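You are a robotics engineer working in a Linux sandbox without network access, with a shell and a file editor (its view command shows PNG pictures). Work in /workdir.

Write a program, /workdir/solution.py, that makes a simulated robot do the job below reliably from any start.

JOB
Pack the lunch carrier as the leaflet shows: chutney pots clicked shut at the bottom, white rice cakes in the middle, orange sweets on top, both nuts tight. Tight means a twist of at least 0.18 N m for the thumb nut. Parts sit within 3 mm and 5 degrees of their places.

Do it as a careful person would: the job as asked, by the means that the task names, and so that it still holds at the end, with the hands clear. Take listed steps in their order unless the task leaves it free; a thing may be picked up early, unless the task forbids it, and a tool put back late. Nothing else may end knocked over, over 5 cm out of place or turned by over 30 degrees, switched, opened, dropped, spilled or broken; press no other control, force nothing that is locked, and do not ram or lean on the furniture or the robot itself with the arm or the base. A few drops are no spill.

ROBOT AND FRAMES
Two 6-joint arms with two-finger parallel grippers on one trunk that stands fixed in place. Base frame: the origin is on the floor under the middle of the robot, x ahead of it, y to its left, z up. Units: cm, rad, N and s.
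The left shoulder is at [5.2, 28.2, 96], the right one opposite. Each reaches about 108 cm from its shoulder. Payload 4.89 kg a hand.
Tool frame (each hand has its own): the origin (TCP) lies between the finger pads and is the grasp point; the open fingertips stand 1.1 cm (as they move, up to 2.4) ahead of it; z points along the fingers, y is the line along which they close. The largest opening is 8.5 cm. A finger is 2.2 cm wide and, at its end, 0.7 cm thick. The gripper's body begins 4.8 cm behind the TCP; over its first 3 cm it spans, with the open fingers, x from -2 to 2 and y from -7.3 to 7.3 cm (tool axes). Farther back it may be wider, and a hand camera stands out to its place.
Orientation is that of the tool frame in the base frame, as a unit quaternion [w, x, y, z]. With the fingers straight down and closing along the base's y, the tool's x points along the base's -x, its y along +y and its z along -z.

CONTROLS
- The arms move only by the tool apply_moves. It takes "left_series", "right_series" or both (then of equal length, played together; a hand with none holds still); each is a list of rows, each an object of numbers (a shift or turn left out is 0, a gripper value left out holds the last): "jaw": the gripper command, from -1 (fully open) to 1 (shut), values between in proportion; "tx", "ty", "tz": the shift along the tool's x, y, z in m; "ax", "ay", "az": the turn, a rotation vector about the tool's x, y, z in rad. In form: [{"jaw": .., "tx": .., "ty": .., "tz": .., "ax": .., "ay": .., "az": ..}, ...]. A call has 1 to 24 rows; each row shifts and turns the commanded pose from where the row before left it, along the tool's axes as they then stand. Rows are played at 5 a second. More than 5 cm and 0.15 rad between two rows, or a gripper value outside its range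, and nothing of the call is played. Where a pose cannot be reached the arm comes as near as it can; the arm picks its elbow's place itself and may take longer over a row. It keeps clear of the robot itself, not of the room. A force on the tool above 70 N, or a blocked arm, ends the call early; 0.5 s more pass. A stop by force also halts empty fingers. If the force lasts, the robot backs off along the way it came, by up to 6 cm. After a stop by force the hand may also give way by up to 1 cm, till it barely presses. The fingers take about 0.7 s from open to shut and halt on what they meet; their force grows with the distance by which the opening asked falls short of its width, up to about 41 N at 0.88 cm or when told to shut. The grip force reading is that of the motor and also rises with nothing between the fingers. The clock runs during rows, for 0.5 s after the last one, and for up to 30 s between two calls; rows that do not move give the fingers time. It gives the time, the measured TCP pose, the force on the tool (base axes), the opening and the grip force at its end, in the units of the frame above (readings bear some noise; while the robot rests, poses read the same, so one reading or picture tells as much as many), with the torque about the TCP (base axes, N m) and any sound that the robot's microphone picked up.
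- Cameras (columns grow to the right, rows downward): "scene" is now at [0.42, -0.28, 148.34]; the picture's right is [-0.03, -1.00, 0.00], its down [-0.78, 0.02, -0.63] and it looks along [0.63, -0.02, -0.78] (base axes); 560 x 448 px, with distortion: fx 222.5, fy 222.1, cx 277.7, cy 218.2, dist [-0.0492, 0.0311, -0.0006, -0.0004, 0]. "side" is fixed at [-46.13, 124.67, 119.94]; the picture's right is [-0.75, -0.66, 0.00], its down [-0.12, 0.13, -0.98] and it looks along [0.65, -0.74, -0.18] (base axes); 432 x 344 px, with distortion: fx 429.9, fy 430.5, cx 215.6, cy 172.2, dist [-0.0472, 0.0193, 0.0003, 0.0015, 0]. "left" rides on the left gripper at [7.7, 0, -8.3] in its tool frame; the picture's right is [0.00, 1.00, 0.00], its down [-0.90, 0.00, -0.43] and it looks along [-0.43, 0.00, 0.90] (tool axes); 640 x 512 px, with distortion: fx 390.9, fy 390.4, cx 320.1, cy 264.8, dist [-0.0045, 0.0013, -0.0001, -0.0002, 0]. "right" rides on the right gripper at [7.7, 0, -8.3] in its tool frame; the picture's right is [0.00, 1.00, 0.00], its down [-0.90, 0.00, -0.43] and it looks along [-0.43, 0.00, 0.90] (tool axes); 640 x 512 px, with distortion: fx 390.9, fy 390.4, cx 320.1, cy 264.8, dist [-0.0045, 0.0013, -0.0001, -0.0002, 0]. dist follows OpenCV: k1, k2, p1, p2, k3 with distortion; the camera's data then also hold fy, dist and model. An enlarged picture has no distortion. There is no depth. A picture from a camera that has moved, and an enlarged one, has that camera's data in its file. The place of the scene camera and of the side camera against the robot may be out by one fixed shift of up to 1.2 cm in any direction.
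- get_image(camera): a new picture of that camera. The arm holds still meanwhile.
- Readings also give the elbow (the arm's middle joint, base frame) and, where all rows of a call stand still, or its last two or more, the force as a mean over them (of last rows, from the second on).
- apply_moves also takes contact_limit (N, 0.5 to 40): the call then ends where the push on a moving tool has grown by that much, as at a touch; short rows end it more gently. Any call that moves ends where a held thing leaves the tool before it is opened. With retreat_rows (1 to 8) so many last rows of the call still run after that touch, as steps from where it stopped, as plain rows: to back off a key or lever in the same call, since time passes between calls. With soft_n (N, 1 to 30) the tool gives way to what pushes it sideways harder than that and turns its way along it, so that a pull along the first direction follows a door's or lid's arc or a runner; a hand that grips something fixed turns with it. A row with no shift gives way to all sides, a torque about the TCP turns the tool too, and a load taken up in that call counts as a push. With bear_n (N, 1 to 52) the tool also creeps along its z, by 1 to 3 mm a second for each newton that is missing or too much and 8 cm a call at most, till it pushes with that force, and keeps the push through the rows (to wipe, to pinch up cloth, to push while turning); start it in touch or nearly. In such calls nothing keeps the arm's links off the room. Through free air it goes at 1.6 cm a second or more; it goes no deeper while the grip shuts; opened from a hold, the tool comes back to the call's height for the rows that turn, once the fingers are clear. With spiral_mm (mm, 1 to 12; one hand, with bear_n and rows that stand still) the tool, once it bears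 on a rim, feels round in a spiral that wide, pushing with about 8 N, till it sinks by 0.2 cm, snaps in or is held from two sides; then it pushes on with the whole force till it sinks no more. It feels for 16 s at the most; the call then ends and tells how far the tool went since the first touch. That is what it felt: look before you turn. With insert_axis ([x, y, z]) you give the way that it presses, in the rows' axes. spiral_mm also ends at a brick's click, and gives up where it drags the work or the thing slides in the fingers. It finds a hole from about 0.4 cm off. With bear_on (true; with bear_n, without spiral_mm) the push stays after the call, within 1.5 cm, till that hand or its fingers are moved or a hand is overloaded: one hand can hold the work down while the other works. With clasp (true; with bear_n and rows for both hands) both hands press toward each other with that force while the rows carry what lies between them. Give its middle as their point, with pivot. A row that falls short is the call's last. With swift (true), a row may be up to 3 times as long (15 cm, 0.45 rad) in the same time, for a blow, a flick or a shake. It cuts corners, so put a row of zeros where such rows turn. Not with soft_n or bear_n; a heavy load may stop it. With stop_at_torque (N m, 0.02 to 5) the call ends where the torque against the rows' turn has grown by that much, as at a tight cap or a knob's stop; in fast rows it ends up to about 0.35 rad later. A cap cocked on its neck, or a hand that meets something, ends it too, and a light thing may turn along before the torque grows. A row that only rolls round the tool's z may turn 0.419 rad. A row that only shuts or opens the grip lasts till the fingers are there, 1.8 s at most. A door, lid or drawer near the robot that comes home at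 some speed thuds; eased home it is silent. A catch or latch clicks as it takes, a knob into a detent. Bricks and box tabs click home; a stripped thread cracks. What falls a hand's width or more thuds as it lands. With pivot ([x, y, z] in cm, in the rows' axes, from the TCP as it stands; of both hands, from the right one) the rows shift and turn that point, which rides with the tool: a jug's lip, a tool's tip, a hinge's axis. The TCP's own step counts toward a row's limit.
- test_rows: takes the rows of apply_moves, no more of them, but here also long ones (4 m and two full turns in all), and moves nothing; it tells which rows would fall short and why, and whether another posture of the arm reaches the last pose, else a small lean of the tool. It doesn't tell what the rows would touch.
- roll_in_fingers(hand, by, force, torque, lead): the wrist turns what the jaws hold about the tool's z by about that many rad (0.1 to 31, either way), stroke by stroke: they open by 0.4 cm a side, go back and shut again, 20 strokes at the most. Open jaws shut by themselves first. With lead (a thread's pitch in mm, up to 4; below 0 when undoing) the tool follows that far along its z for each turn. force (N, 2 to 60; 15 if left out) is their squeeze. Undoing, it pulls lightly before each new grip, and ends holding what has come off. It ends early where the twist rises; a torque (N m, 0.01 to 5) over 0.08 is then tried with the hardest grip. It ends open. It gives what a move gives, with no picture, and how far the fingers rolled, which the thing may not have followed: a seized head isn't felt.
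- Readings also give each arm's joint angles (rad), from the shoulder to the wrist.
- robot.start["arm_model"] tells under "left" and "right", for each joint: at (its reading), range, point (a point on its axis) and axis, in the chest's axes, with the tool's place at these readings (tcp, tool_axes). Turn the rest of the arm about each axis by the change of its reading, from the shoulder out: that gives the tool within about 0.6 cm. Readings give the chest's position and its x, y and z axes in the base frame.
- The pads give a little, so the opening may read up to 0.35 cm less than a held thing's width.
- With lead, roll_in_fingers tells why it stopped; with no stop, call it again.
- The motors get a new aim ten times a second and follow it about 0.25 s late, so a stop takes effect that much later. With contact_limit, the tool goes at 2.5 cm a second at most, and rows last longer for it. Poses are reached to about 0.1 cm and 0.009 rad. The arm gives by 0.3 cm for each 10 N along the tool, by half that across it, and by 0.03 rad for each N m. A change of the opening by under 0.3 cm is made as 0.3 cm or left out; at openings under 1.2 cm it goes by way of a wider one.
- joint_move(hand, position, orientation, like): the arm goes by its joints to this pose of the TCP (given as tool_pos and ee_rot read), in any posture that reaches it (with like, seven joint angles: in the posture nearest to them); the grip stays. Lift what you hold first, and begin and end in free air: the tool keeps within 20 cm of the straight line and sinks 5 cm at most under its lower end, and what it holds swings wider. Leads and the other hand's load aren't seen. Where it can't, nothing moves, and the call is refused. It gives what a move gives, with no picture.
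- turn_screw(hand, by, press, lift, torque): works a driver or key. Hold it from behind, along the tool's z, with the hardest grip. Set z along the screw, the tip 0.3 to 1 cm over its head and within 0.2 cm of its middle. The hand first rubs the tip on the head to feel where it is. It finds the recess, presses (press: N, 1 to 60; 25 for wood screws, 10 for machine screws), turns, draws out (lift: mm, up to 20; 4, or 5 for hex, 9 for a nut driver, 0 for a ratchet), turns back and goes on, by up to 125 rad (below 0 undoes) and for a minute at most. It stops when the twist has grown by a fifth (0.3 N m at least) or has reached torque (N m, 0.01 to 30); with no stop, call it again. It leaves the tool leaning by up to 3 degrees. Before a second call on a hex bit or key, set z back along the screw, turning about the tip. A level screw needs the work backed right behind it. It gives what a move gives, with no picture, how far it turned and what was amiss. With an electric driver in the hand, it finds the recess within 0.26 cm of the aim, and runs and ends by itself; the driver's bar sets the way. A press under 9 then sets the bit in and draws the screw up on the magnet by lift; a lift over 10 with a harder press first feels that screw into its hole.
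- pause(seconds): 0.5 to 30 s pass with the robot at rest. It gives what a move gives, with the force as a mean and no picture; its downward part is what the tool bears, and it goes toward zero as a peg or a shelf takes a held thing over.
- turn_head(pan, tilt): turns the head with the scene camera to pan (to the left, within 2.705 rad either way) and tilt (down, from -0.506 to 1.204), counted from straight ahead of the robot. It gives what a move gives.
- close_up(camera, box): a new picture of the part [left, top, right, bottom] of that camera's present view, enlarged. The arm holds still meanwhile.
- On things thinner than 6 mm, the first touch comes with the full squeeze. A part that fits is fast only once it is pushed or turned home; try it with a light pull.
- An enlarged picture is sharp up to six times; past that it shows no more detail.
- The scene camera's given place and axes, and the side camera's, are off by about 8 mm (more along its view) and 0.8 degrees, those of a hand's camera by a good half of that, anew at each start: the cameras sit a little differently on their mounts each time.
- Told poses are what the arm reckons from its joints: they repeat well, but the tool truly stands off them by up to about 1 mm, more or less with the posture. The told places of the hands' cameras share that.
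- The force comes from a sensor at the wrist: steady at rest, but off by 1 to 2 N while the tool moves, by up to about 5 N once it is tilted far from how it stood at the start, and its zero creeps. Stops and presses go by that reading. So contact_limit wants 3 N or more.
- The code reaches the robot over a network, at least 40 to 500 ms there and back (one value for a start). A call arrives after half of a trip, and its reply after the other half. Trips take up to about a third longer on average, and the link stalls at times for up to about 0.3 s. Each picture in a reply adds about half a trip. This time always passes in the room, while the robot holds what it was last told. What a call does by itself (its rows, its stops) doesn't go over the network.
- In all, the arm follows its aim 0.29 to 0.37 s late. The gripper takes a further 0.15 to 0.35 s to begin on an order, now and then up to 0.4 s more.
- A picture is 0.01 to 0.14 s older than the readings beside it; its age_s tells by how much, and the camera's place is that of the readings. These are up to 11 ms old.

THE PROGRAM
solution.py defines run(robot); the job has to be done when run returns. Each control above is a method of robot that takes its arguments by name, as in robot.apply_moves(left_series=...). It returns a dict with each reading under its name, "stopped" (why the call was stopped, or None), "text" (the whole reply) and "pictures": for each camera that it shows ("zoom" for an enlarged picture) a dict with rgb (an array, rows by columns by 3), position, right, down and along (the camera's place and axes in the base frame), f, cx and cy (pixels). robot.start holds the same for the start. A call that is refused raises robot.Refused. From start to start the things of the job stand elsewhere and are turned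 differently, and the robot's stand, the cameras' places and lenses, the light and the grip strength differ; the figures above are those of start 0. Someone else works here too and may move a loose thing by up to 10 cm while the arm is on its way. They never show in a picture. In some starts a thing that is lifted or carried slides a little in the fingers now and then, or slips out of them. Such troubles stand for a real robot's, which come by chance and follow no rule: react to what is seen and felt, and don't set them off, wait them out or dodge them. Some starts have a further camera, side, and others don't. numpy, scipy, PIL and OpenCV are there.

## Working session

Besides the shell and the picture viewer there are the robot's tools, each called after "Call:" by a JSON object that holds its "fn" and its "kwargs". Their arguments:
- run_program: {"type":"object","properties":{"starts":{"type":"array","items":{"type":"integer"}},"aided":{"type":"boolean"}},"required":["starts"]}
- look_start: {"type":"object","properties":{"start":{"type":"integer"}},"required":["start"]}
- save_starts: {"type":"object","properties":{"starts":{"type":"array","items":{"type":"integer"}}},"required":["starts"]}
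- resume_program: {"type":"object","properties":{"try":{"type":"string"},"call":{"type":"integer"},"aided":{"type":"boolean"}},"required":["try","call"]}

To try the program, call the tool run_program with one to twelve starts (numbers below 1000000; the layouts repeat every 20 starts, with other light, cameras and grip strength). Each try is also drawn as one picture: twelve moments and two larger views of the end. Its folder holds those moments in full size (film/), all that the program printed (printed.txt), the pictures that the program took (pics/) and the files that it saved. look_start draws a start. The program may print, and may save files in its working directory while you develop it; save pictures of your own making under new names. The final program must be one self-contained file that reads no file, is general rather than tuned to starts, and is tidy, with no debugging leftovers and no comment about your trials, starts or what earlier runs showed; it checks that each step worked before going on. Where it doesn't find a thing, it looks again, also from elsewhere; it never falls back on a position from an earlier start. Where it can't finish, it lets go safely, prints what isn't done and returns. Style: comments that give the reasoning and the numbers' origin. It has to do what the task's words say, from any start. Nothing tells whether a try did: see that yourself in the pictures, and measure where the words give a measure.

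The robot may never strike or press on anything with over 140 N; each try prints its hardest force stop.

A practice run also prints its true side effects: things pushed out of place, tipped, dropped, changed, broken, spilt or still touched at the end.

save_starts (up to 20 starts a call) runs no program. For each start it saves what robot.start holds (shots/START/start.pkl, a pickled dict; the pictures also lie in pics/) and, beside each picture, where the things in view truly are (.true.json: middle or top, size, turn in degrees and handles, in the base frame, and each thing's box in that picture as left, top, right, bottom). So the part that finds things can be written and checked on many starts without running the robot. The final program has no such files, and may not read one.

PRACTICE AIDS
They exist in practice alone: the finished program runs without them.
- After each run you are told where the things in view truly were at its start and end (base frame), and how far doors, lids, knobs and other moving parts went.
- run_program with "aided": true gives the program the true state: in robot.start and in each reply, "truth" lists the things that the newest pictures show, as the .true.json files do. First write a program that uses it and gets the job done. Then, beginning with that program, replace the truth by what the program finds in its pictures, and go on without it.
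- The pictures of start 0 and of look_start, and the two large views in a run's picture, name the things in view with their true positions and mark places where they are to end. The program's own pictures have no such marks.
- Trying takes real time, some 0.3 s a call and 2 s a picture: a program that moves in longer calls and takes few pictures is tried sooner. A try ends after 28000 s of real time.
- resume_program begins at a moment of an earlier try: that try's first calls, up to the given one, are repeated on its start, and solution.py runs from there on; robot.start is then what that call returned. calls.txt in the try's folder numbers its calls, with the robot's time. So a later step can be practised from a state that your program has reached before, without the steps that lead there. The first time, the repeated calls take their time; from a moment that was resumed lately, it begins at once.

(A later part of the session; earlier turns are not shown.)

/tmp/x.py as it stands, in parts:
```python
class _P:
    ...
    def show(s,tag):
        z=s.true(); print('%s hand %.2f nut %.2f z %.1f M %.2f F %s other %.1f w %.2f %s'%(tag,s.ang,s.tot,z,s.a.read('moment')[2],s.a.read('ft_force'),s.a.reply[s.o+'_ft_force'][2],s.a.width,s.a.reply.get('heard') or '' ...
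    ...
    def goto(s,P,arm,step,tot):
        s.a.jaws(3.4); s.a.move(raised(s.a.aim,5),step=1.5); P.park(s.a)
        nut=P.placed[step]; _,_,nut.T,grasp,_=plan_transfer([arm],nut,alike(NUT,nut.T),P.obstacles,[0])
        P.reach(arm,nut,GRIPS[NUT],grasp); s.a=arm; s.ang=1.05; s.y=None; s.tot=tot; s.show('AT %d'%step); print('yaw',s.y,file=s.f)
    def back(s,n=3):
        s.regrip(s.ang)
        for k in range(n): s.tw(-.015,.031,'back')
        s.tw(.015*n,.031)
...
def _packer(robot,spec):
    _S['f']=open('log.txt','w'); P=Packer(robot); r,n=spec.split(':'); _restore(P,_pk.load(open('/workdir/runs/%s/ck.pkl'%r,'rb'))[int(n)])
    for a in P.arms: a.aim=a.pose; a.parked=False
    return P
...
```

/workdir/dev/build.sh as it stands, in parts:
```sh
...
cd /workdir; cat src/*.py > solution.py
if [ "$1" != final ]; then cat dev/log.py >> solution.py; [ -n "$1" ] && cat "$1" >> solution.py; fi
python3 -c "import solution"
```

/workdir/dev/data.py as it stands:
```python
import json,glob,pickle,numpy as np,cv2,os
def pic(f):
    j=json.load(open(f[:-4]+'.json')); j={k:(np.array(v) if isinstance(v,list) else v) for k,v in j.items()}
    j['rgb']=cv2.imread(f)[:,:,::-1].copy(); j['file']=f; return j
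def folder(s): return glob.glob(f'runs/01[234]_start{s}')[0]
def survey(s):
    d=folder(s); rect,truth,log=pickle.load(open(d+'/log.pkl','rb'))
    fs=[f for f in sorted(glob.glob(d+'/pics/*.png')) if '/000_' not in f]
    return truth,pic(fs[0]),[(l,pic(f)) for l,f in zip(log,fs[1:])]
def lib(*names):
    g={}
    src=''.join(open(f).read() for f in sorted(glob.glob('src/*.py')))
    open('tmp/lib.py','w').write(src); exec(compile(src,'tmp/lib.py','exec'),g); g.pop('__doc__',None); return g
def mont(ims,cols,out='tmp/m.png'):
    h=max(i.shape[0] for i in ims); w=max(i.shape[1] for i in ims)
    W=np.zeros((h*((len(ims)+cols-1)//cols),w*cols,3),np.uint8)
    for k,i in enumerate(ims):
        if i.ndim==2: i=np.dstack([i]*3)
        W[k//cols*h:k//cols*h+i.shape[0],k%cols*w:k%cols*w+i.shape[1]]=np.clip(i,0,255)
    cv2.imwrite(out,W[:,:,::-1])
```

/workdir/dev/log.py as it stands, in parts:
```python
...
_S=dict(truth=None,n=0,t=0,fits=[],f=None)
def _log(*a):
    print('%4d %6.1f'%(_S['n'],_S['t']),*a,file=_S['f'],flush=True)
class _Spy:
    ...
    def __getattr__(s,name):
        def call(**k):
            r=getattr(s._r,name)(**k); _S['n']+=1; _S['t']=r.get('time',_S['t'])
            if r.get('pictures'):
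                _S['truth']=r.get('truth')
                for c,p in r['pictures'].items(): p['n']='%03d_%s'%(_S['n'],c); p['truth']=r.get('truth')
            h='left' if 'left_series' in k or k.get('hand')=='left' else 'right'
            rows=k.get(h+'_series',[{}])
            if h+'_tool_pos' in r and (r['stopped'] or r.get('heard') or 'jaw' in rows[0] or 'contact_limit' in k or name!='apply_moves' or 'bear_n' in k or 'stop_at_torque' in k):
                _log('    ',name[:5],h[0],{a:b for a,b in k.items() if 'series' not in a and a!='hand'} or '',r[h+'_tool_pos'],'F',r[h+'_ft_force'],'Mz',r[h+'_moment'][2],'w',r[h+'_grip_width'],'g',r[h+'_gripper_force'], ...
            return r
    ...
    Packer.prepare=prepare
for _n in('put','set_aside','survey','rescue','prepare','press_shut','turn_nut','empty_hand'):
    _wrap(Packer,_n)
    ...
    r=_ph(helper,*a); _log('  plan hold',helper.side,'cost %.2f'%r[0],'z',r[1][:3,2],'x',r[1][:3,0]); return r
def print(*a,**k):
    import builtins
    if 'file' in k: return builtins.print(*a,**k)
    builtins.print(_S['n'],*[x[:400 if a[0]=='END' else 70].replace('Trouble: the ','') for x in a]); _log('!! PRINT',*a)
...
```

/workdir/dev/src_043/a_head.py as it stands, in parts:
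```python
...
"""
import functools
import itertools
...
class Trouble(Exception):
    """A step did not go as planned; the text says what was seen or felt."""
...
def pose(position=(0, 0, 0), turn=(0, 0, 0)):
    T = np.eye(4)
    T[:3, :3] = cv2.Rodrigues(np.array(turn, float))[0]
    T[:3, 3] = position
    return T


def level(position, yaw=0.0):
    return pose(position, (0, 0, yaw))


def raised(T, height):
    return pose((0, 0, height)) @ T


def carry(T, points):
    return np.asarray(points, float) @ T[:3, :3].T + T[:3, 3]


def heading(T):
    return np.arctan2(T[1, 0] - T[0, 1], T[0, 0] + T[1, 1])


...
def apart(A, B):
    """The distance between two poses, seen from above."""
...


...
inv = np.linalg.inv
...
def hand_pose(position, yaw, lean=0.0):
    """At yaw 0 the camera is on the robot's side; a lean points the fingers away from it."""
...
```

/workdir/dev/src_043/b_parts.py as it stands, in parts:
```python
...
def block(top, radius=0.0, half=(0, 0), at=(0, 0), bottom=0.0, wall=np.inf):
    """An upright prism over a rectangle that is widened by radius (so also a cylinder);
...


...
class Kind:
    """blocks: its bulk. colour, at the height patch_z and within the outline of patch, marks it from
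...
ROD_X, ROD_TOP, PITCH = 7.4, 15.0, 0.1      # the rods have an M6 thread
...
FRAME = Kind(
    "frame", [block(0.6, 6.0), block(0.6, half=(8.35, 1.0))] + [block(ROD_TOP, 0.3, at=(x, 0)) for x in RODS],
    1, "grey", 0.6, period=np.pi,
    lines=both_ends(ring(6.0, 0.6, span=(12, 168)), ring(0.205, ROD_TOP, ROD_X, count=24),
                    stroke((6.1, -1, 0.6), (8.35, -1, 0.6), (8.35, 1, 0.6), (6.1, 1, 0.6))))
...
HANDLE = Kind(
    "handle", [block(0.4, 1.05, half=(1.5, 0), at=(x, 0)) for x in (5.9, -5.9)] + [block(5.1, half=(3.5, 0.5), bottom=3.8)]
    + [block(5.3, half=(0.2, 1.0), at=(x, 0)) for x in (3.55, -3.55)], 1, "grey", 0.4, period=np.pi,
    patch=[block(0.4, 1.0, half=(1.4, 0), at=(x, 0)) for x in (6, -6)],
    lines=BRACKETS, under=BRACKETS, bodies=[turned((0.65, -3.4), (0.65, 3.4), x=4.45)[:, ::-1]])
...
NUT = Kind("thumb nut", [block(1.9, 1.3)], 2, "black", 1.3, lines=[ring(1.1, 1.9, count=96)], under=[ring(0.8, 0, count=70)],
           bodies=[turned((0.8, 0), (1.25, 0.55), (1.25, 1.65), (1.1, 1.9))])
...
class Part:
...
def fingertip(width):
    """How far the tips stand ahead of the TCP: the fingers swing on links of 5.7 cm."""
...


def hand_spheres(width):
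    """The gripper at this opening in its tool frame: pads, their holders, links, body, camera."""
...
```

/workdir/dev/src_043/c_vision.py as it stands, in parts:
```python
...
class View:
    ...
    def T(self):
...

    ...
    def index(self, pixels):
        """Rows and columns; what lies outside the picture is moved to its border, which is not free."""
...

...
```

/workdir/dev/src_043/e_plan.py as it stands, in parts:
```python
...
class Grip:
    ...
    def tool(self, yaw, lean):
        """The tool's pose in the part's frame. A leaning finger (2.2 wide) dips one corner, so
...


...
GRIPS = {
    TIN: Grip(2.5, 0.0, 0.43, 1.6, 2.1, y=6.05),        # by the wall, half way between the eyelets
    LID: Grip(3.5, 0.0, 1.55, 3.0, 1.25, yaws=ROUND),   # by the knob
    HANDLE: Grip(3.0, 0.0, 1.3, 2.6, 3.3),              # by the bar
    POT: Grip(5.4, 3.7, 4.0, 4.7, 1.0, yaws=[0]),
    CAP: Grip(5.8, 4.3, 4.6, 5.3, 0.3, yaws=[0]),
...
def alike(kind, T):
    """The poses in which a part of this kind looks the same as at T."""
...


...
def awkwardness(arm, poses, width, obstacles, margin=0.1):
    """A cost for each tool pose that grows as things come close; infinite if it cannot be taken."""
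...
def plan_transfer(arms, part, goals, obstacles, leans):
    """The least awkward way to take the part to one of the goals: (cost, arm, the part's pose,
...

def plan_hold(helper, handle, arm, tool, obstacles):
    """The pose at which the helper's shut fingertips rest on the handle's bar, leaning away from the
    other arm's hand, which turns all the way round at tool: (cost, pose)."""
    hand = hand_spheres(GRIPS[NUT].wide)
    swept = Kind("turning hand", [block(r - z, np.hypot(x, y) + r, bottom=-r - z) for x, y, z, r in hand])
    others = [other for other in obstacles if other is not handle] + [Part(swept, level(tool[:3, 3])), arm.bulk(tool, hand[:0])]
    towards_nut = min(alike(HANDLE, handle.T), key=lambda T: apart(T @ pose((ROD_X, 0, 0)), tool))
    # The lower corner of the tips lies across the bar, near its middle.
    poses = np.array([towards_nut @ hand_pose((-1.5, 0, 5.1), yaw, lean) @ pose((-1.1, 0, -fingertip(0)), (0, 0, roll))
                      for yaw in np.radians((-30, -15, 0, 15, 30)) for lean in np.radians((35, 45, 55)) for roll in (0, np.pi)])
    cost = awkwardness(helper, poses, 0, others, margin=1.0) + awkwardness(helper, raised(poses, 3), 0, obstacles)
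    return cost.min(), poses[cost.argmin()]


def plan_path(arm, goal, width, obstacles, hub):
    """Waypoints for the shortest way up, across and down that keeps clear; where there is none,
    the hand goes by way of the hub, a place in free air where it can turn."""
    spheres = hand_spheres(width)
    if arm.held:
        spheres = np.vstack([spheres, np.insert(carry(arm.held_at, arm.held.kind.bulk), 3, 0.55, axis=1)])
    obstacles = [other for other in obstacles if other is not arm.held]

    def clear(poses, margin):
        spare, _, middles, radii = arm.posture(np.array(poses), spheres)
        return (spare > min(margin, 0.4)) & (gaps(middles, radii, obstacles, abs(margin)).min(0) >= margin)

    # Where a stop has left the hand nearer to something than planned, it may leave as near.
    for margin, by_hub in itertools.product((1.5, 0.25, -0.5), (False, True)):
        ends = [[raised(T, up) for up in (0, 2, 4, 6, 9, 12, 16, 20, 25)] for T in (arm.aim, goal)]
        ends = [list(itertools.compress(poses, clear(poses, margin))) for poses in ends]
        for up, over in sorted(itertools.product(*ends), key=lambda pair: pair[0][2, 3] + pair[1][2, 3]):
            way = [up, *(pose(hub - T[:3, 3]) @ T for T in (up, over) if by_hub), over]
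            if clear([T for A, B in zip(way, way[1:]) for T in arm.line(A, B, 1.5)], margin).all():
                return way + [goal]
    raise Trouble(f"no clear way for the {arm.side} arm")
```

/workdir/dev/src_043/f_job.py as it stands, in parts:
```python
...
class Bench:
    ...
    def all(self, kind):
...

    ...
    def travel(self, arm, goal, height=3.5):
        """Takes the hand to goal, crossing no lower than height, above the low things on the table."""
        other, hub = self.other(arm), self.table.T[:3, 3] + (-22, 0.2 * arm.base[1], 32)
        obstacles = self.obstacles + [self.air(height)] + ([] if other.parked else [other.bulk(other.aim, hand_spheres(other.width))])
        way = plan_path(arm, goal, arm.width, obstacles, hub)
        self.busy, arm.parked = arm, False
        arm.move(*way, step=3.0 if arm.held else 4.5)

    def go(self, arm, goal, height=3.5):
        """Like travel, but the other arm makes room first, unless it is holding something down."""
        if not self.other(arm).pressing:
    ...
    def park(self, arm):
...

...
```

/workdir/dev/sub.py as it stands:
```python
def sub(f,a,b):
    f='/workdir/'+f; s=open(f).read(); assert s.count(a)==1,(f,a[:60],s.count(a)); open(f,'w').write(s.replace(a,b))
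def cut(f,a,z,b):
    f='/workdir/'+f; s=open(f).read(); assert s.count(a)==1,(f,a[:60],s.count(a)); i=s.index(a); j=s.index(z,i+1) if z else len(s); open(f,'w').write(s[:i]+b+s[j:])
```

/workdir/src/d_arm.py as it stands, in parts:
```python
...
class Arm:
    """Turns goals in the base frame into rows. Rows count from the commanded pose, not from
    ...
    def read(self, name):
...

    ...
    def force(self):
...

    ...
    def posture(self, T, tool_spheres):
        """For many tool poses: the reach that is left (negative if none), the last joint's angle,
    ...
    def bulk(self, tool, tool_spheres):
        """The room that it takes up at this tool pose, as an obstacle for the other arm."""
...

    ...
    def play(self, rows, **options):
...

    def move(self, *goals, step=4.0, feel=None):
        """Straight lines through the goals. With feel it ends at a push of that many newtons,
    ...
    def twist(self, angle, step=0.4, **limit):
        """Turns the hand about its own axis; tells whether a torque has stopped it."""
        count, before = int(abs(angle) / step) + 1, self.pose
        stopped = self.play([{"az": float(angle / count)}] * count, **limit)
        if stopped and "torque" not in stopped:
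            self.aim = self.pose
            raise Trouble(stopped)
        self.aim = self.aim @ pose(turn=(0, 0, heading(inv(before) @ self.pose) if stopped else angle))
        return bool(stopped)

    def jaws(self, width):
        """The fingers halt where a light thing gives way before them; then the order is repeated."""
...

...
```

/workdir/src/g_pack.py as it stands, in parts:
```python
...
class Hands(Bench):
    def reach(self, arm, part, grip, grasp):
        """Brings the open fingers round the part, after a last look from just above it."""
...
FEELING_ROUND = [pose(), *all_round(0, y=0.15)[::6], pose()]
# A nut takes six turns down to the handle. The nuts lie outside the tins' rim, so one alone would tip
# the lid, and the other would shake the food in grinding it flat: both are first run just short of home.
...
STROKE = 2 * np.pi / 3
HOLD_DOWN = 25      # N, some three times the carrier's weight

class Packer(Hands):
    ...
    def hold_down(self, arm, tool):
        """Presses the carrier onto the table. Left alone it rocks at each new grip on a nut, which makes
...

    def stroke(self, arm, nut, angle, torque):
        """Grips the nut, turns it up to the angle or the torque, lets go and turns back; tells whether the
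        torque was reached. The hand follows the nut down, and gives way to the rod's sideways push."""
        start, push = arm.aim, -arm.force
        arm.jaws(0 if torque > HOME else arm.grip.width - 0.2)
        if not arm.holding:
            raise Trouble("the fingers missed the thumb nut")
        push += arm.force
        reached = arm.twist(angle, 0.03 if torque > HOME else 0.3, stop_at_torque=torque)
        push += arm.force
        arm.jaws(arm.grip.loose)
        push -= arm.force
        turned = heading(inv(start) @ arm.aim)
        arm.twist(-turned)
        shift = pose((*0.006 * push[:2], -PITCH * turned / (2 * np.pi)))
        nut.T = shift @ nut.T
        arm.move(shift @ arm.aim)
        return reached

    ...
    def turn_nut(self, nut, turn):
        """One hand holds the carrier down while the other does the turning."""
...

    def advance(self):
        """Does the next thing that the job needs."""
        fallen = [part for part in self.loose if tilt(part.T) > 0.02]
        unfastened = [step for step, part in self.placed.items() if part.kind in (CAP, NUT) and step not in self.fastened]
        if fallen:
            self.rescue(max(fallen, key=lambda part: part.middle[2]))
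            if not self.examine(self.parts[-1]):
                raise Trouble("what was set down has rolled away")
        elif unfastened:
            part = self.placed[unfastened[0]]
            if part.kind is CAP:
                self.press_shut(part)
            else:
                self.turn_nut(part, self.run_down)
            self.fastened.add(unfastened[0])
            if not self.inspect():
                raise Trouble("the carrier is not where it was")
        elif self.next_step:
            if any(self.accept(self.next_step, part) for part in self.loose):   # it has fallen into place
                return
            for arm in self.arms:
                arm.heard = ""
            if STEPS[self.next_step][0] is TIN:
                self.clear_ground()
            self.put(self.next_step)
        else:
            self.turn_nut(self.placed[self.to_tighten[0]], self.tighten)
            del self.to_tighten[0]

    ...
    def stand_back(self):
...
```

```bash
cd /workdir && cat > /tmp/e.py <<'E'
import sys; sys.path.insert(0,'dev')
from sub import sub,cut
def span(f,a,z,b):
    s=open(f).read(); i=s.index(a); j=s.index(z,i); open(f,'w').write(s[:i]+b+s[j:])
g='src/g_pack.py'
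span('src/e_plan.py','def plan_hold(','def plan_path(','''def plan_hold(helper, point, arm, tool, obstacles):
    """The pose at which the lower corner of the helper's shut fingertips rests on point, leaning away
    from the other arm's hand, which turns at tool: (cost, pose)."""
    hand = hand_spheres(GRIPS[NUT].wide)
    swept = Kind("turning hand", [block(r - z, np.hypot(x, y) + r, bottom=-r - z) for x, y, z, r in hand])
    others = [other for other in obstacles if other.kind not in (HANDLE, NUT, FRAME)]
    others += [Part(swept, level(tool[:3, 3])), arm.bulk(tool, hand[:0])]
    x, y, _ = tool[:3, 3] - point
    poses = np.array([hand_pose(point, np.arctan2(y, x) + yaw, lean) @ pose((-1.1, 0, -fingertip(0)), (0, 0, roll))
                      for yaw in np.radians((-30, -15, 0, 15, 30)) for lean in np.radians((20, 35, 45, 55)) for roll in (0, np.pi)])
    cost = awkwardness(helper, poses, 0, others, margin=1.0) + awkwardness(helper, raised(poses, 3), 0, obstacles)
    return cost.min(), poses[cost.argmin()]


''')
span(g,'    def stroke(','    def advance(','''    def grip_nut(self, arm, width):
        arm.jaws(width)
        if not arm.holding:
            raise Trouble("the fingers missed the thumb nut")

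    def run_down(self, arm, nut):
        """Screws the nut down with a light grip. After each stroke the hand follows it down, and gives
        way to the rod's sideways push, which brings it onto the rod's axis."""
        for _ in range(STROKES):
            push = -arm.force
            self.grip_nut(arm, arm.grip.width - 0.2)
            push += arm.force
            home = arm.twist(STROKE, 0.3, stop_at_torque=SNUG / 2)
            push += arm.force
            arm.jaws(arm.grip.loose)
            if home:
                return
            shift = pose((*0.006 * (push - arm.force)[:2], -PITCH * STROKE / (2 * np.pi)))
            arm.twist(-STROKE)
            arm.move(shift @ arm.aim)
            nut.T = shift @ nut.T

    def tighten(self, arm):
        """Turns the nut on in small steps and reads the twist at rest, since it peaks in motion. Weak
        fingers slip from rib to rib of the knurl (eight steps), so they give up one rib after it is snug."""
        twists = []
        for _ in range(4):
            free = arm.read("moment")[2]
            self.grip_nut(arm, 0)
            for _ in range(20):
                arm.twist(STROKE / 20, 0.04)
                twists.append(arm.read("moment")[2] - free)
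                if twists[-1] > FIRM or max(twists[:-9], default=0) > SNUG:
                    return arm.jaws(arm.grip.loose)
            arm.jaws(arm.grip.loose)
            arm.twist(-STROKE)
        raise Trouble("the thumb nut does not come tight")

    @contextlib.contextmanager
    def both_hands(self, nut, point):
        """Gives an arm whose open fingers stand round the nut, while the other presses down on point."""
        plans = []
        for arm in self.arms:
            cost, _, start, grasp, _ = plan_transfer([arm], nut, alike(NUT, nut.T), self.obstacles, [0])
            if np.isfinite(cost):
                extra, hold = plan_hold(self.other(arm), point, arm, start @ grasp, self.obstacles)
                plans.append((cost + extra, arm, start, grasp, hold))
        if np.isinf(min(map(first, plans), default=np.inf)):
            raise Trouble("the hands do not both get at the carrier")
        _, arm, nut.T, grasp, hold = min(plans, key=first)
        helper, arm.grip = self.other(arm), GRIPS[NUT]
        self.hold_down(helper, hold)
        try:
            self.reach(arm, nut, arm.grip, grasp)
            arm.jaws(arm.grip.loose)
            arm.twist(-STROKE / 2)
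            yield arm
            arm.move(raised(arm.aim, 5), step=1.5)
            self.park(arm)
        finally:
            helper.pressing = False
            helper.move(raised(hold, 0.5), step=0.2)

''')
sub(g,'''                self.turn_nut(part, self.run_down)
''','''                bar = carry(self.placed[self.tier].T, (0, 0, 5.1))
                with self.both_hands(part, bar + (bar - part.middle) * (0.2, 0.2, 0)) as arm:
                    self.run_down(arm, part)
''')
sub(g,'''            self.turn_nut(self.placed[self.to_tighten[0]], self.tighten)
''','''            # A finger on the handle falsifies the feel of a nut that bears on it, so it goes on the other nut.
            nut = self.placed[self.to_tighten[0]]
            other = max(self.all(NUT), key=lambda part: apart(part.T, nut.T))
            with self.both_hands(nut, carry(other.T, (0, 0, NUT.height))) as arm:
                self.tighten(arm)
''')
span(g,'# A nut takes six turns','HOLD_DOWN =','''# A nut takes just under six turns down to the handle. The nuts lie outside the tins' rim, so one alone would
# tip the lid, and the other would shake the food in grinding it flat: both are first run just short of home.
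STROKES, STROKE = 18, 2.07
# N m. The first must be reached and is over the 0.18 asked for by twice the reading's noise; the second
# is the aim, as far as the fingers do not slip.
SNUG, FIRM = 0.23, 0.32
''')
sub('src/a_head.py','import functools','import contextlib\nimport functools')
sub('dev/log.py',"'turn_nut',","'run_down','tighten',")
E
python3 /tmp/e.py; cat >> dev/probe.py <<'E'
def _show(s,tag):
    tr=s.r.get_image(camera=s.a.side)['truth']; t=min([t for t in tr if t['name']=='thumb nut'],key=lambda t:np.linalg.norm(t['centre']-s.a.pose[:3,3]))
    if s.y is not None: s.tot-=np.radians((t['yaw']-s.y+180)%360-180)
    s.y=t['yaw']; o=str([(t['name'][:5],t['centre'][:2],t['yaw']) for t in tr if t['name'] in('carrier frame','sweet ball','rice cake')])
    print('%s nut %.2f M %.2f F %s other %.1f'%(tag,s.tot,s.a.read('moment')[2],s.a.read('ft_force'),s.a.reply[('left' if s.a.side=='right' else 'right')+'_ft_force'][2]),o*(o!=s.out),file=s.f,flush=True); s.out=o
_P.show=_show
E
cat dev/probe.py > /tmp/x.py; cat >> /tmp/x.py <<'E'
def run(robot):
    P=_packer(robot,'044_start31:843'); L,R=P.arms
    p=_P(robot,'left'); p.a=L; p.tot=35.5; p.show('start')
    L.jaws(2.4); p.tw(1.55,.3); L.jaws(3.4); L.move(raised(L.aim,5),step=1.5); P.park(L); R.move(raised(R.aim,1),step=.2)
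    tw=Arm.twist; ti=Packer.tighten
    def twist(s,angle,step=.4,**k):
        r=tw(s,angle,step,**k)
        if step==.04: p.show('t')
        return r
    def tighten(s,arm):
        if len(s.to_tighten)==1: p.y=41; p.tot=37.26
        p.a=arm; p.show('TIGHTEN'); ti(s,arm)
    Arm.twist=twist; Packer.tighten=tighten
    P.advance(); P.advance(); P.stand_back()
    p.goto(P,R,14,0); p.back(); p.goto(P,L,15,0); p.back()
E
dev/build.sh /tmp/x.py; grep -n -i -E "hold|turn_nut" dev/fake.py
```

```text
43:ph=plan_hold
46:G['plan_hold']=phl; sk=Arm.sink
47:G['HOLD_DOWN']=0
```

Call:
{"fn": "resume_program", "kwargs": {"try": "044_start31", "call": 830, "aided": true}}

```text
start 31: the program ran to its end; ended at 1558 s after 152 calls; force stops 0; side effects: tf nut0 is still touched; picture: runs/049_start31/film.png
truly, at the start (base frame, cm): carrier frame middle [76.4, 0.5, 81.5], turned -49.0 degrees; lunch tin middle [65.1, -11.8, 76.2], turned 129.0 degrees; lunch tin middle [47.6, 2.4, 76.2], turned -67.0 degrees; lunch tin middle [61.8, 14.4, 76.2], turned -49.0 degrees; carrier lid middle [106.3, -11.2, 75.2], turned -41.0 degrees; carrier handle middle [79.3, 13.7, 76.6], turned -47.0 degrees; chutney pot middle [76.4, -23.9, 75.7], turned 136.0 degrees; rice cake middle [82.2, -29.3, 75.6], turned 136.0 degrees; sweet ball middle [87.9, -34.8, 76.0], turned 136.0 degrees; chutney pot middle [83.4, -15.9, 75.7], turned -54.0 degrees; rice cake middle [88.4, -24.8, 75.6], turned -58.0 degrees; sweet ball middle [96.0, -27.9, 76.0], turned -31.0 degrees; pot lid middle [86.6, -8.3, 74.6], turned 139.0 degrees; thumb nut middle [63.7, 28.2, 74.9], turned 99.0 degrees; pot lid middle [94.2, -4.1, 74.6], turned 21.0 degrees; thumb nut middle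 [68.1, 22.7, 74.9], turned 124.0 degrees
truly, at the end (base frame, cm): carrier frame middle [76.5, 0.5, 81.5], turned -48.0 degrees; lunch tin middle [76.5, 0.6, 76.8], turned 131.0 degrees; lunch tin middle [76.4, 0.6, 85.0], turned -48.0 degrees; lunch tin middle [76.4, 0.6, 80.9], turned -48.0 degrees; carrier lid middle [76.5, 0.6, 88.0], turned -49.0 degrees; carrier handle middle [76.5, 0.6, 90.2], turned -48.0 degrees; thumb nut middle [71.5, 6.1, 88.9], turned 15.0 degrees; thumb nut middle [81.4, -5.0, 88.9], turned -12.0 degrees; lunch carrier leaflet middle [91.2, 20.6, 87.3], turned -44.0 degrees; lunch tray middle [84.9, -26.4, 74.5], turned -44.0 degrees
truly, parts that move: light switch rocker turns from -7 (shut) to 7 (open) degrees: 7 at the start, 7 to 7 on the way, 7 at the end
```

```bash
cd /workdir; cat runs/049_start31/probe.txt; grep hold runs/049_start31/log.txt
```

```text
start nut 35.50 M 0.01 F [0.3, 0.6, -0.5] other 19.6 [('carri', [76.4, 0.5], -49.0)]
tw nut 37.04 M -0.02 F [2.1, 0.5, 0.0] other 19.8 
TIGHTEN nut 37.04 M -0.03 F [1.0, 0.7, -0.2] other 17.7 
t nut 37.19 M 0.03 F [3.2, 1.2, 2.2] other 17.3 
t nut 37.30 M 0.04 F [2.8, 1.3, 1.7] other 17.9 
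t nut 37.40 M 0.07 F [3.3, 0.8, 1.7] other 17.4 
t nut 37.51 M 0.07 F [2.8, 0.8, 2.0] other 17.8 
t nut 37.61 M 0.09 F [3.0, 1.2, 2.0] other 17.5 
t nut 37.72 M 0.08 F [3.2, 1.1, 2.0] other 17.6 
t nut 37.82 M 0.12 F [2.3, 1.1, 2.3] other 17.5 
t nut 37.93 M 0.13 F [3.0, 0.8, 1.6] other 17.8 
t nut 38.03 M 0.17 F [3.5, 0.8, 0.4] other 17.7 [('carri', [76.4, 0.6], -49.0)]
t nut 38.12 M 0.18 F [3.8, 0.7, -0.3] other 17.8 
t nut 38.22 M 0.24 F [3.3, 0.7, -0.1] other 17.8 
t nut 38.33 M 0.31 F [2.5, 0.6, -0.5] other 17.6 
TIGHTEN nut 37.26 M 0.00 F [0.2, 0.1, 0.3] other 16.6 
t nut 37.36 M 0.10 F [-1.3, 0.8, 0.6] other 16.9 
t nut 37.47 M 0.08 F [-1.1, 2.9, 0.6] other 16.8 
t nut 37.56 M 0.12 F [-1.1, 3.4, 0.4] other 16.9 
t nut 37.66 M 0.16 F [-1.0, 2.8, 1.1] other 17.3 [('carri', [76.4, 0.5], -49.0)]
t nut 37.77 M 0.17 F [-1.9, 2.8, 0.9] other 17.1 
t nut 37.85 M 0.20 F [-2.2, -0.4, 0.9] other 16.7 
t nut 37.91 M 0.19 F [1.2, 0.3, 0.1] other 16.9 
t nut 37.91 M 0.03 F [1.2, 0.9, 2.1] other 16.7 
t nut 37.94 M 0.20 F [-0.6, -1.1, 2.6] other 16.6 
t nut 38.05 M 0.26 F [1.7, 0.0, 2.0] other 17.1 
t nut 38.13 M 0.31 F [-1.2, -0.8, 3.0] other 16.7 
t nut 38.22 M 0.38 F [-2.0, -1.2, 3.4] other 16.6 
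AT 14 nut 0.00 M 0.00 F [0.7, -0.7, 0.8] other -0.3 [('carri', [76.5, 0.5], -49.0)]
yaw -14.0
open nut 0.00 M 0.00 F [1.0, -0.7, 1.0] other -0.5 
shut nut 0.00 M -0.01 F [0.6, -1.5, 1.0] other -0.4 
back nut 0.00 M -0.21 F [0.8, -0.7, 0.5] other -0.6 
back nut -0.02 M -0.29 F [0.2, -0.4, 0.4] other -0.3 
back nut -0.03 M -0.27 F [0.5, 0.0, 0.5] other -0.6 
tw nut -0.03 M 0.20 F [1.0, 0.0, 0.6] other -0.5 
AT 15 nut 0.00 M 0.00 F [0.9, 0.8, 0.3] other 0.1 
yaw 14.0
open nut 0.00 M 0.00 F [0.9, 0.8, -0.1] other -0.1 
shut nut 0.00 M 0.02 F [1.6, 2.4, 0.1] other -0.1 
back nut 0.00 M -0.31 F [1.5, 1.3, 2.5] other -0.1 
back nut -0.02 M -0.32 F [1.5, 1.3, 3.1] other 0.0 [('carri', [76.5, 0.5], -48.0)]
back nut -0.02 M -0.32 F [1.0, 0.8, 3.3] other 0.0 
tw nut -0.02 M 0.26 F [0.7, 0.7, -0.2] other 0.1 
   0    0.0   plan hold right cost 0.16 z [-0.16  0.8  -0.57] x [-0.11  0.56  0.82]
   0    0.0   plan hold left cost inf z [-0.07  0.34 -0.94] x [ 0.18 -0.92 -0.34]
   0    0.0   plan hold left cost 0.06 z [ 0.77 -0.27 -0.57] x [-0.54  0.19 -0.82]
```

```bash
cd /workdir && cat > /tmp/e.py <<'E'
import sys; sys.path.insert(0,'dev')
from sub import sub
sub('src/d_arm.py','''        count, before = int(abs(angle) / step) + 1, self.pose
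        stopped = self.play([{"az": float(angle / count)}] * count, **limit)
        if stopped and "torque" not in stopped:
            self.aim = self.pose
            raise Trouble(stopped)
        self.aim = self.aim @ pose(turn=(0, 0, heading(inv(before) @ self.pose) if stopped else angle))
        return bool(stopped)
''','''        count = int(abs(angle) / step) + 1
        stopped = self.play([{"az": float(angle / count)}] * count, **limit)
        self.aim = self.pose if stopped else self.aim @ pose(turn=(0, 0, angle))
        if stopped and "torque" not in stopped:
            raise Trouble(stopped)
        return bool(stopped)
''')
sub('src/f_job.py','''        arm.move(*way, step=3.0 if arm.held else 4.5)
''','''        arm.move(*way, step=3.0 if arm.held else 4.5)
        if np.linalg.norm((arm.aim - arm.pose)[:3, 3]) > 0.25:      # stops shift the commanded pose of both arms
            arm.aim = arm.pose
''')
sub('dev/log.py',"""def print(*a,**k):""","""_tw0=Arm.twist
def _tw1(s,angle,step=.4,**k):
    r=_tw0(s,angle,step,**k)
    if step<.4: _S.setdefault('M',[]).append('%.2f'%s.read('moment')[2] if step<.1 else '%.0f'%np.hypot(*s.force[:2])+'!'*r)
    return r
Arm.twist=_tw1
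def _turns(name):
    f=getattr(Packer,name)
    def g(s,arm,*a):
        _S['M']=[]; _S['hush']=True
        try: return f(s,arm,*a)
        finally: _S['hush']=False; _log('  turns',name,arm.side,*_S['M'],'other',arm.reply[s.other(arm).side+'_ft_force'])
    setattr(Packer,name,g)
_turns('run_down'); _turns('tighten')
def print(*a,**k):""")
sub('dev/log.py',"""if h+'_tool_pos' in r and (r['stopped']""","""if h+'_tool_pos' in r and (not _S.get('hush') or r['stopped'] or r.get('heard')) and (r['stopped']""")
E
python3 /tmp/e.py; dev/build.sh; cat dev/fake.py; cat dev/both.sh
```

```text
import sys,time; sys.path.insert(0,'dev')
from data import *
G=lib(); globals().update(G)
np.set_printoptions(precision=1,suppress=True,linewidth=200)
class Fake:
    Refused=ValueError
    def __init__(s,n):
        s.start=pickle.load(open(f'shots/{n}/start.pkl','rb')); s.st=dict(s.start); s.T={}; s.rows=0
    def apply_moves(s,**k):
        h='left' if 'left_series' in k else 'right'; arm=s.P.arms[h=='right']; T=s.T.get(h,arm.pose)
        for r in k[h+'_series']:
            g=lambda *a:np.array([r.get(x,0) for x in a]); s.rows+=1
            assert np.linalg.norm(g('tx','ty','tz'))<=.05 and np.linalg.norm(g('ax','ay','az'))<=.42,r
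            T=T@pose(g('tx','ty','tz')*100,g('ax','ay','az'))
            if 'jaw' in r:
                w=(1-r['jaw'])*4.25; gr=GRIPS.get(s.kind); s.st[h+'_grip_width']=gr.width if gr and abs(w-gr.asked)<.01 else w
        s.T[h]=T; s.st[h+'_tool_pos']=T[:3,3]; s.st[h+'_ee_rot']=np.roll(Rotation.from_matrix(T[:3,:3]).as_quat(),1)
        s.st[h+'_gripper_force']=5
        return dict(s.st,stopped=None,text='',heard='snap')
    def roll_in_fingers(s,**k): return dict(s.st,stopped='torque asked' if k['by']==18 else None,text='',**{'fingers rolled':min(k['by'],18 if k['by']!=18 else 1)})
G['locate']=lambda *a,**k:1.; G['agreement']=lambda *a,**k:1.; Arm.look=lambda s:None; G['print']=lambda *a:out.append(str(a[0])) if a[0]!='tight' else 0
pt=plan_transfer; last={}
def ptl(arms,part,*a,**k):
    r=pt(arms,part,*a,**k); last[part]=r; return r
G['plan_transfer']=ptl
pick=Packer.pick
def pk(s,arm,part,grip,grasp):
    s.robot.kind=part.kind; r=last[part]
    out.append('%s%s %s%.0f %.1f'%('*' if sys._getframe(1).f_code.co_name=='set_aside' else '',part.kind.name.split()[-1][:4],arm.side[0].upper(),np.degrees(np.arcsin(-grasp[2,0]))+0,r[0])); pick(s,arm,part,grip,grasp)
Packer.pick=pk
def screw(s,arm,goal,h): s.lower(arm,goal,h); s.let_go(arm,7)
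def rec(s,*a): raise KeyError
Packer.empty_hand=rec; G['colour_share']=lambda *a:1
put=Packer.put
def pu(s,step): s.robot.step=step; put(s,step)
Packer.put=pu
def see(s,part,view,fr):
    f=sys._getframe(1)
    if f.f_code.co_name=='confirm': return f.f_locals['step']<=s.robot.step
    if f.f_code.co_name=='<genexpr>': return s.robot.step<s.next_step
    return True
Bench.see=see
ph=plan_hold
def phl(h,*a):
    r=ph(h,*a); out.append('H%s %.1f %s%s'%(h.side[0],r[0],int(np.degrees(np.arccos(-r[1][2,2]))+.5),'u' if r[1][2,0]>0 else 'd')); return r
G['plan_hold']=phl; sk=Arm.sink
G['HOLD_DOWN']=0
Arm.sink=lambda s,d,**k: sk(s,.5,**k) or True if d==1.1 else sk(s,d,**k)
def world(s,n):
    f=f'tmp/table{n}.pkl'
    if not os.path.exists(f):
        import t_det; t=t_det.loadc(n)[2]; pickle.dump((t.T,t.kind.blocks),open(f,'wb'))
    T,b=pickle.load(open(f,'rb')); s.set_table(Part(Kind('table',b),T))
    for arm in s.arms: arm.move(s.rest(arm)); arm.parked=True
    out.append(str([len([1 for v in s.overview(a,0)]) for a in s.arms]))
    s.parts=[Part(KINDS[i],T) for i,T in pickle.load(open(f'tmp/parts{n}.pkl','rb'))]; f=s.placed[0]=s.all(FRAME)[0]; f.T = level(f.T[:3, 3], wrap(heading(f.T), np.pi))
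Arm.look=lambda s,*a:1
if __name__=='__main__':
  for n in map(int,sys.argv[1:]):
    out=[]; R=Fake(n); R.kind=None; P=R.P=Packer(R); Packer.prepare=lambda s,*a:world(s,n); t=time.time()
    try: P.pack()
    except (Trouble,KeyError) as e: out.append('TROUBLE '+str(e))
    print(n,'|'.join(out),'rows',R.rows,'%.0fs'%(time.time()-t),flush=True)
#!/bin/bash
export OMP_NUM_THREADS=1 OPENBLAS_NUM_THREADS=1; cd /workdir
python3 $1 $(seq 0 9) > tmp/a.txt 2>&1 & python3 $1 $(seq 10 19) > tmp/b.txt 2>&1; wait; cat tmp/a.txt tmp/b.txt
```

```bash
cd /workdir && python3 - <<'E'
import sys; sys.path.insert(0,'dev')
from sub import sub
sub('dev/fake.py',"gr.width if gr and abs(w-gr.asked)<.01 else w","gr.width if gr and (abs(w-gr.asked)<.01 or sys._getframe(3).f_code.co_name=='grip_nut') else w")
sub('dev/fake.py',"""        s.st[h+'_gripper_force']=5
""","""        s.st[h+'_gripper_force']=5; s.st[h+'_moment']=[0,0,.4*(list(r)==['az'] and 0<r['az']<.05)]
        if list(r)==['az']:
            sp,roll,m,rad=arm.posture(T[None],hand_spheres(3.4)); assert sp[0]>0,roll
""")
E
dev/both.sh dev/fake.py | sed -E 's/^([0-9]+) .*\|(hand [LR][^|]*\|nut.*)/\1 \2/' | cut -c1-260
```

```text
0 hand L0 0.1|nut R0 0.8|Hl 0.1 55d|nut L0 0.8|Hr 0.1 55u|Hl inf 20d|Hr 0.1 45u|Hl inf 20d|Hl 0.1 55d rows 3115 4s
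1 hand L0 0.1|nut R0 0.9|Hl 0.1 55d|nut L0 0.8|Hr 0.1 55u|Hl inf 20d|Hr 0.1 55u|Hl inf 20d|Hl 0.1 55d rows 3250 5s
2 hand L0 0.1|nut L0 1.2|Hr 0.2 55d|Hl 0.1 55d|nut L10 1.4|Hr 0.1 55u|Hl inf 20d|Hr 0.1 55u|Hl inf 20d|Hr 0.1 55d|Hl 0.1 55d rows 3180 5s
3 hand L10 1.4|nut L0 0.8|Hr 0.1 55d|Hl 0.1 55d|nut L0 1.0|Hr 0.1 55u|Hl inf 20d|Hr 0.1 55u|Hl inf 20d|Hr 0.1 55d|Hl 0.1 55d rows 3068 5s
4 hand L0 0.1|nut L0 0.8|Hr 0.2 55d|Hl 0.1 55d|nut L0 1.0|Hr 0.1 55u|Hl inf 20d|Hr 0.1 55u|Hl inf 20d|Hr 0.1 55d|Hl 0.1 55d rows 3091 4s
5 hand L0 0.1|nut L0 0.9|Hr 0.1 55d|Hl 0.1 55d|nut L0 1.3|Hr 0.1 55u|Hl inf 20d|Hr 0.1 55u|Hl inf 20d|Hr 0.1 55d|Hl 0.1 55d rows 3092 4s
6 hand L0 0.1|nut L0 0.8|Hr 0.2 55d|Hl 0.1 55d|nut L0 0.8|Hr 0.1 55u|Hl inf 20d|Hr 0.1 55u|Hl inf 20d|Hr 0.1 55d|Hl 0.1 55d rows 3110 4s
7 hand L0 0.1|nut R0 0.8|Hl 0.1 55d|nut L0 1.1|Hr 0.1 55u|Hl inf 20d|Hr 0.1 55u|Hl inf 20d|Hr 0.1 55d|Hl 0.1 55d rows 3128 4s
8 hand L0 0.1|nut R0 0.8|Hl 0.1 55d|nut L0 0.8|Hr 0.1 55u|Hl inf 20d|Hr 0.1 55u|Hl inf 20d|Hl 0.1 55d rows 3134 4s
9 hand L0 0.1|nut R0 0.8|Hl 0.1 55d|nut L0 0.9|Hr 0.1 55u|Hl inf 20d|Hr 0.1 55u|Hl inf 20d|Hl 0.1 55d rows 3148 5s
10 hand L0 0.1|nut L0 0.8|Hr 0.2 55d|Hl 0.1 55d|nut L0 0.8|Hr 0.2 55u|Hl inf 20d|Hr 0.1 55u|Hl inf 20d|Hr 0.1 55d|Hl 0.1 55d rows 3053 5s
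11 hand L0 0.3|nut R0 1.3|Hl 0.1 55d|nut L-10 1.9|Hr 0.1 55u|Hl inf 20d|Hr 0.2 55u|Hl inf 20d|Hl 0.1 45d rows 3241 5s
12 hand L0 0.1|nut L0 0.8|Hr 0.2 55d|Hl 0.1 55d|nut L0 0.8|Hr 0.1 55u|Hl inf 20d|Hr 0.1 55u|Hl inf 20d|Hr 0.1 55d|Hl 0.1 55d rows 3172 5s
13 hand L0 0.1|nut L0 0.8|Hr 0.2 55d|Hl 0.1 55d|nut L0 0.9|Hr 0.2 55u|Hl inf 20d|Hr 0.1 55u|Hl inf 20d|Hr 0.1 55d|Hl 0.1 45d rows 3127 5s
14 hand L0 0.1|nut L0 0.8|Hr 0.2 55d|Hl 0.1 55d|nut L0 1.1|Hr 0.1 55u|Hl inf 20d|Hr 0.1 55u|Hl inf 20d|Hr 0.1 55d|Hl 0.1 55d rows 3157 5s
15 hand L0 0.2|nut L0 0.8|Hr 0.1 55d|Hl 0.1 55d|nut L0 0.8|Hr 0.1 55u|Hl inf 20d|Hr 0.1 55u|Hl inf 20d|Hr 0.1 55d|Hl 0.1 55d rows 3160 5s
16 hand L0 0.1|nut L0 0.8|Hr 0.2 55d|Hl 0.1 55d|nut L10 1.8|Hr 0.1 55u|Hl inf 20d|Hr 0.1 55u|Hl inf 20d|Hr 0.1 55d|Hl 0.1 55d rows 3111 4s
17 hand L0 0.1|nut L10 1.8|Hl 0.1 55d|nut L20 2.1|Hr 0.1 55u|Hl inf 20d|Hr 0.1 55u|Hl inf 20d|Hl 0.1 55d rows 3131 4s
18 hand L0 0.1|nut R0 0.8|Hl 0.1 55d|nut L0 0.8|Hr 0.2 55u|Hl inf 20d|Hr 0.1 55u|Hl inf 20d|Hl 0.1 55d rows 3127 4s
19 hand L0 0.1|nut L0 0.8|Hr 0.2 55d|Hl 0.1 55d|nut L0 0.8|Hr 0.1 55u|Hl inf 20d|Hr 0.1 55u|Hl inf 20d|Hr 0.1 55d|Hl 0.1 55d rows 3097 4s
```

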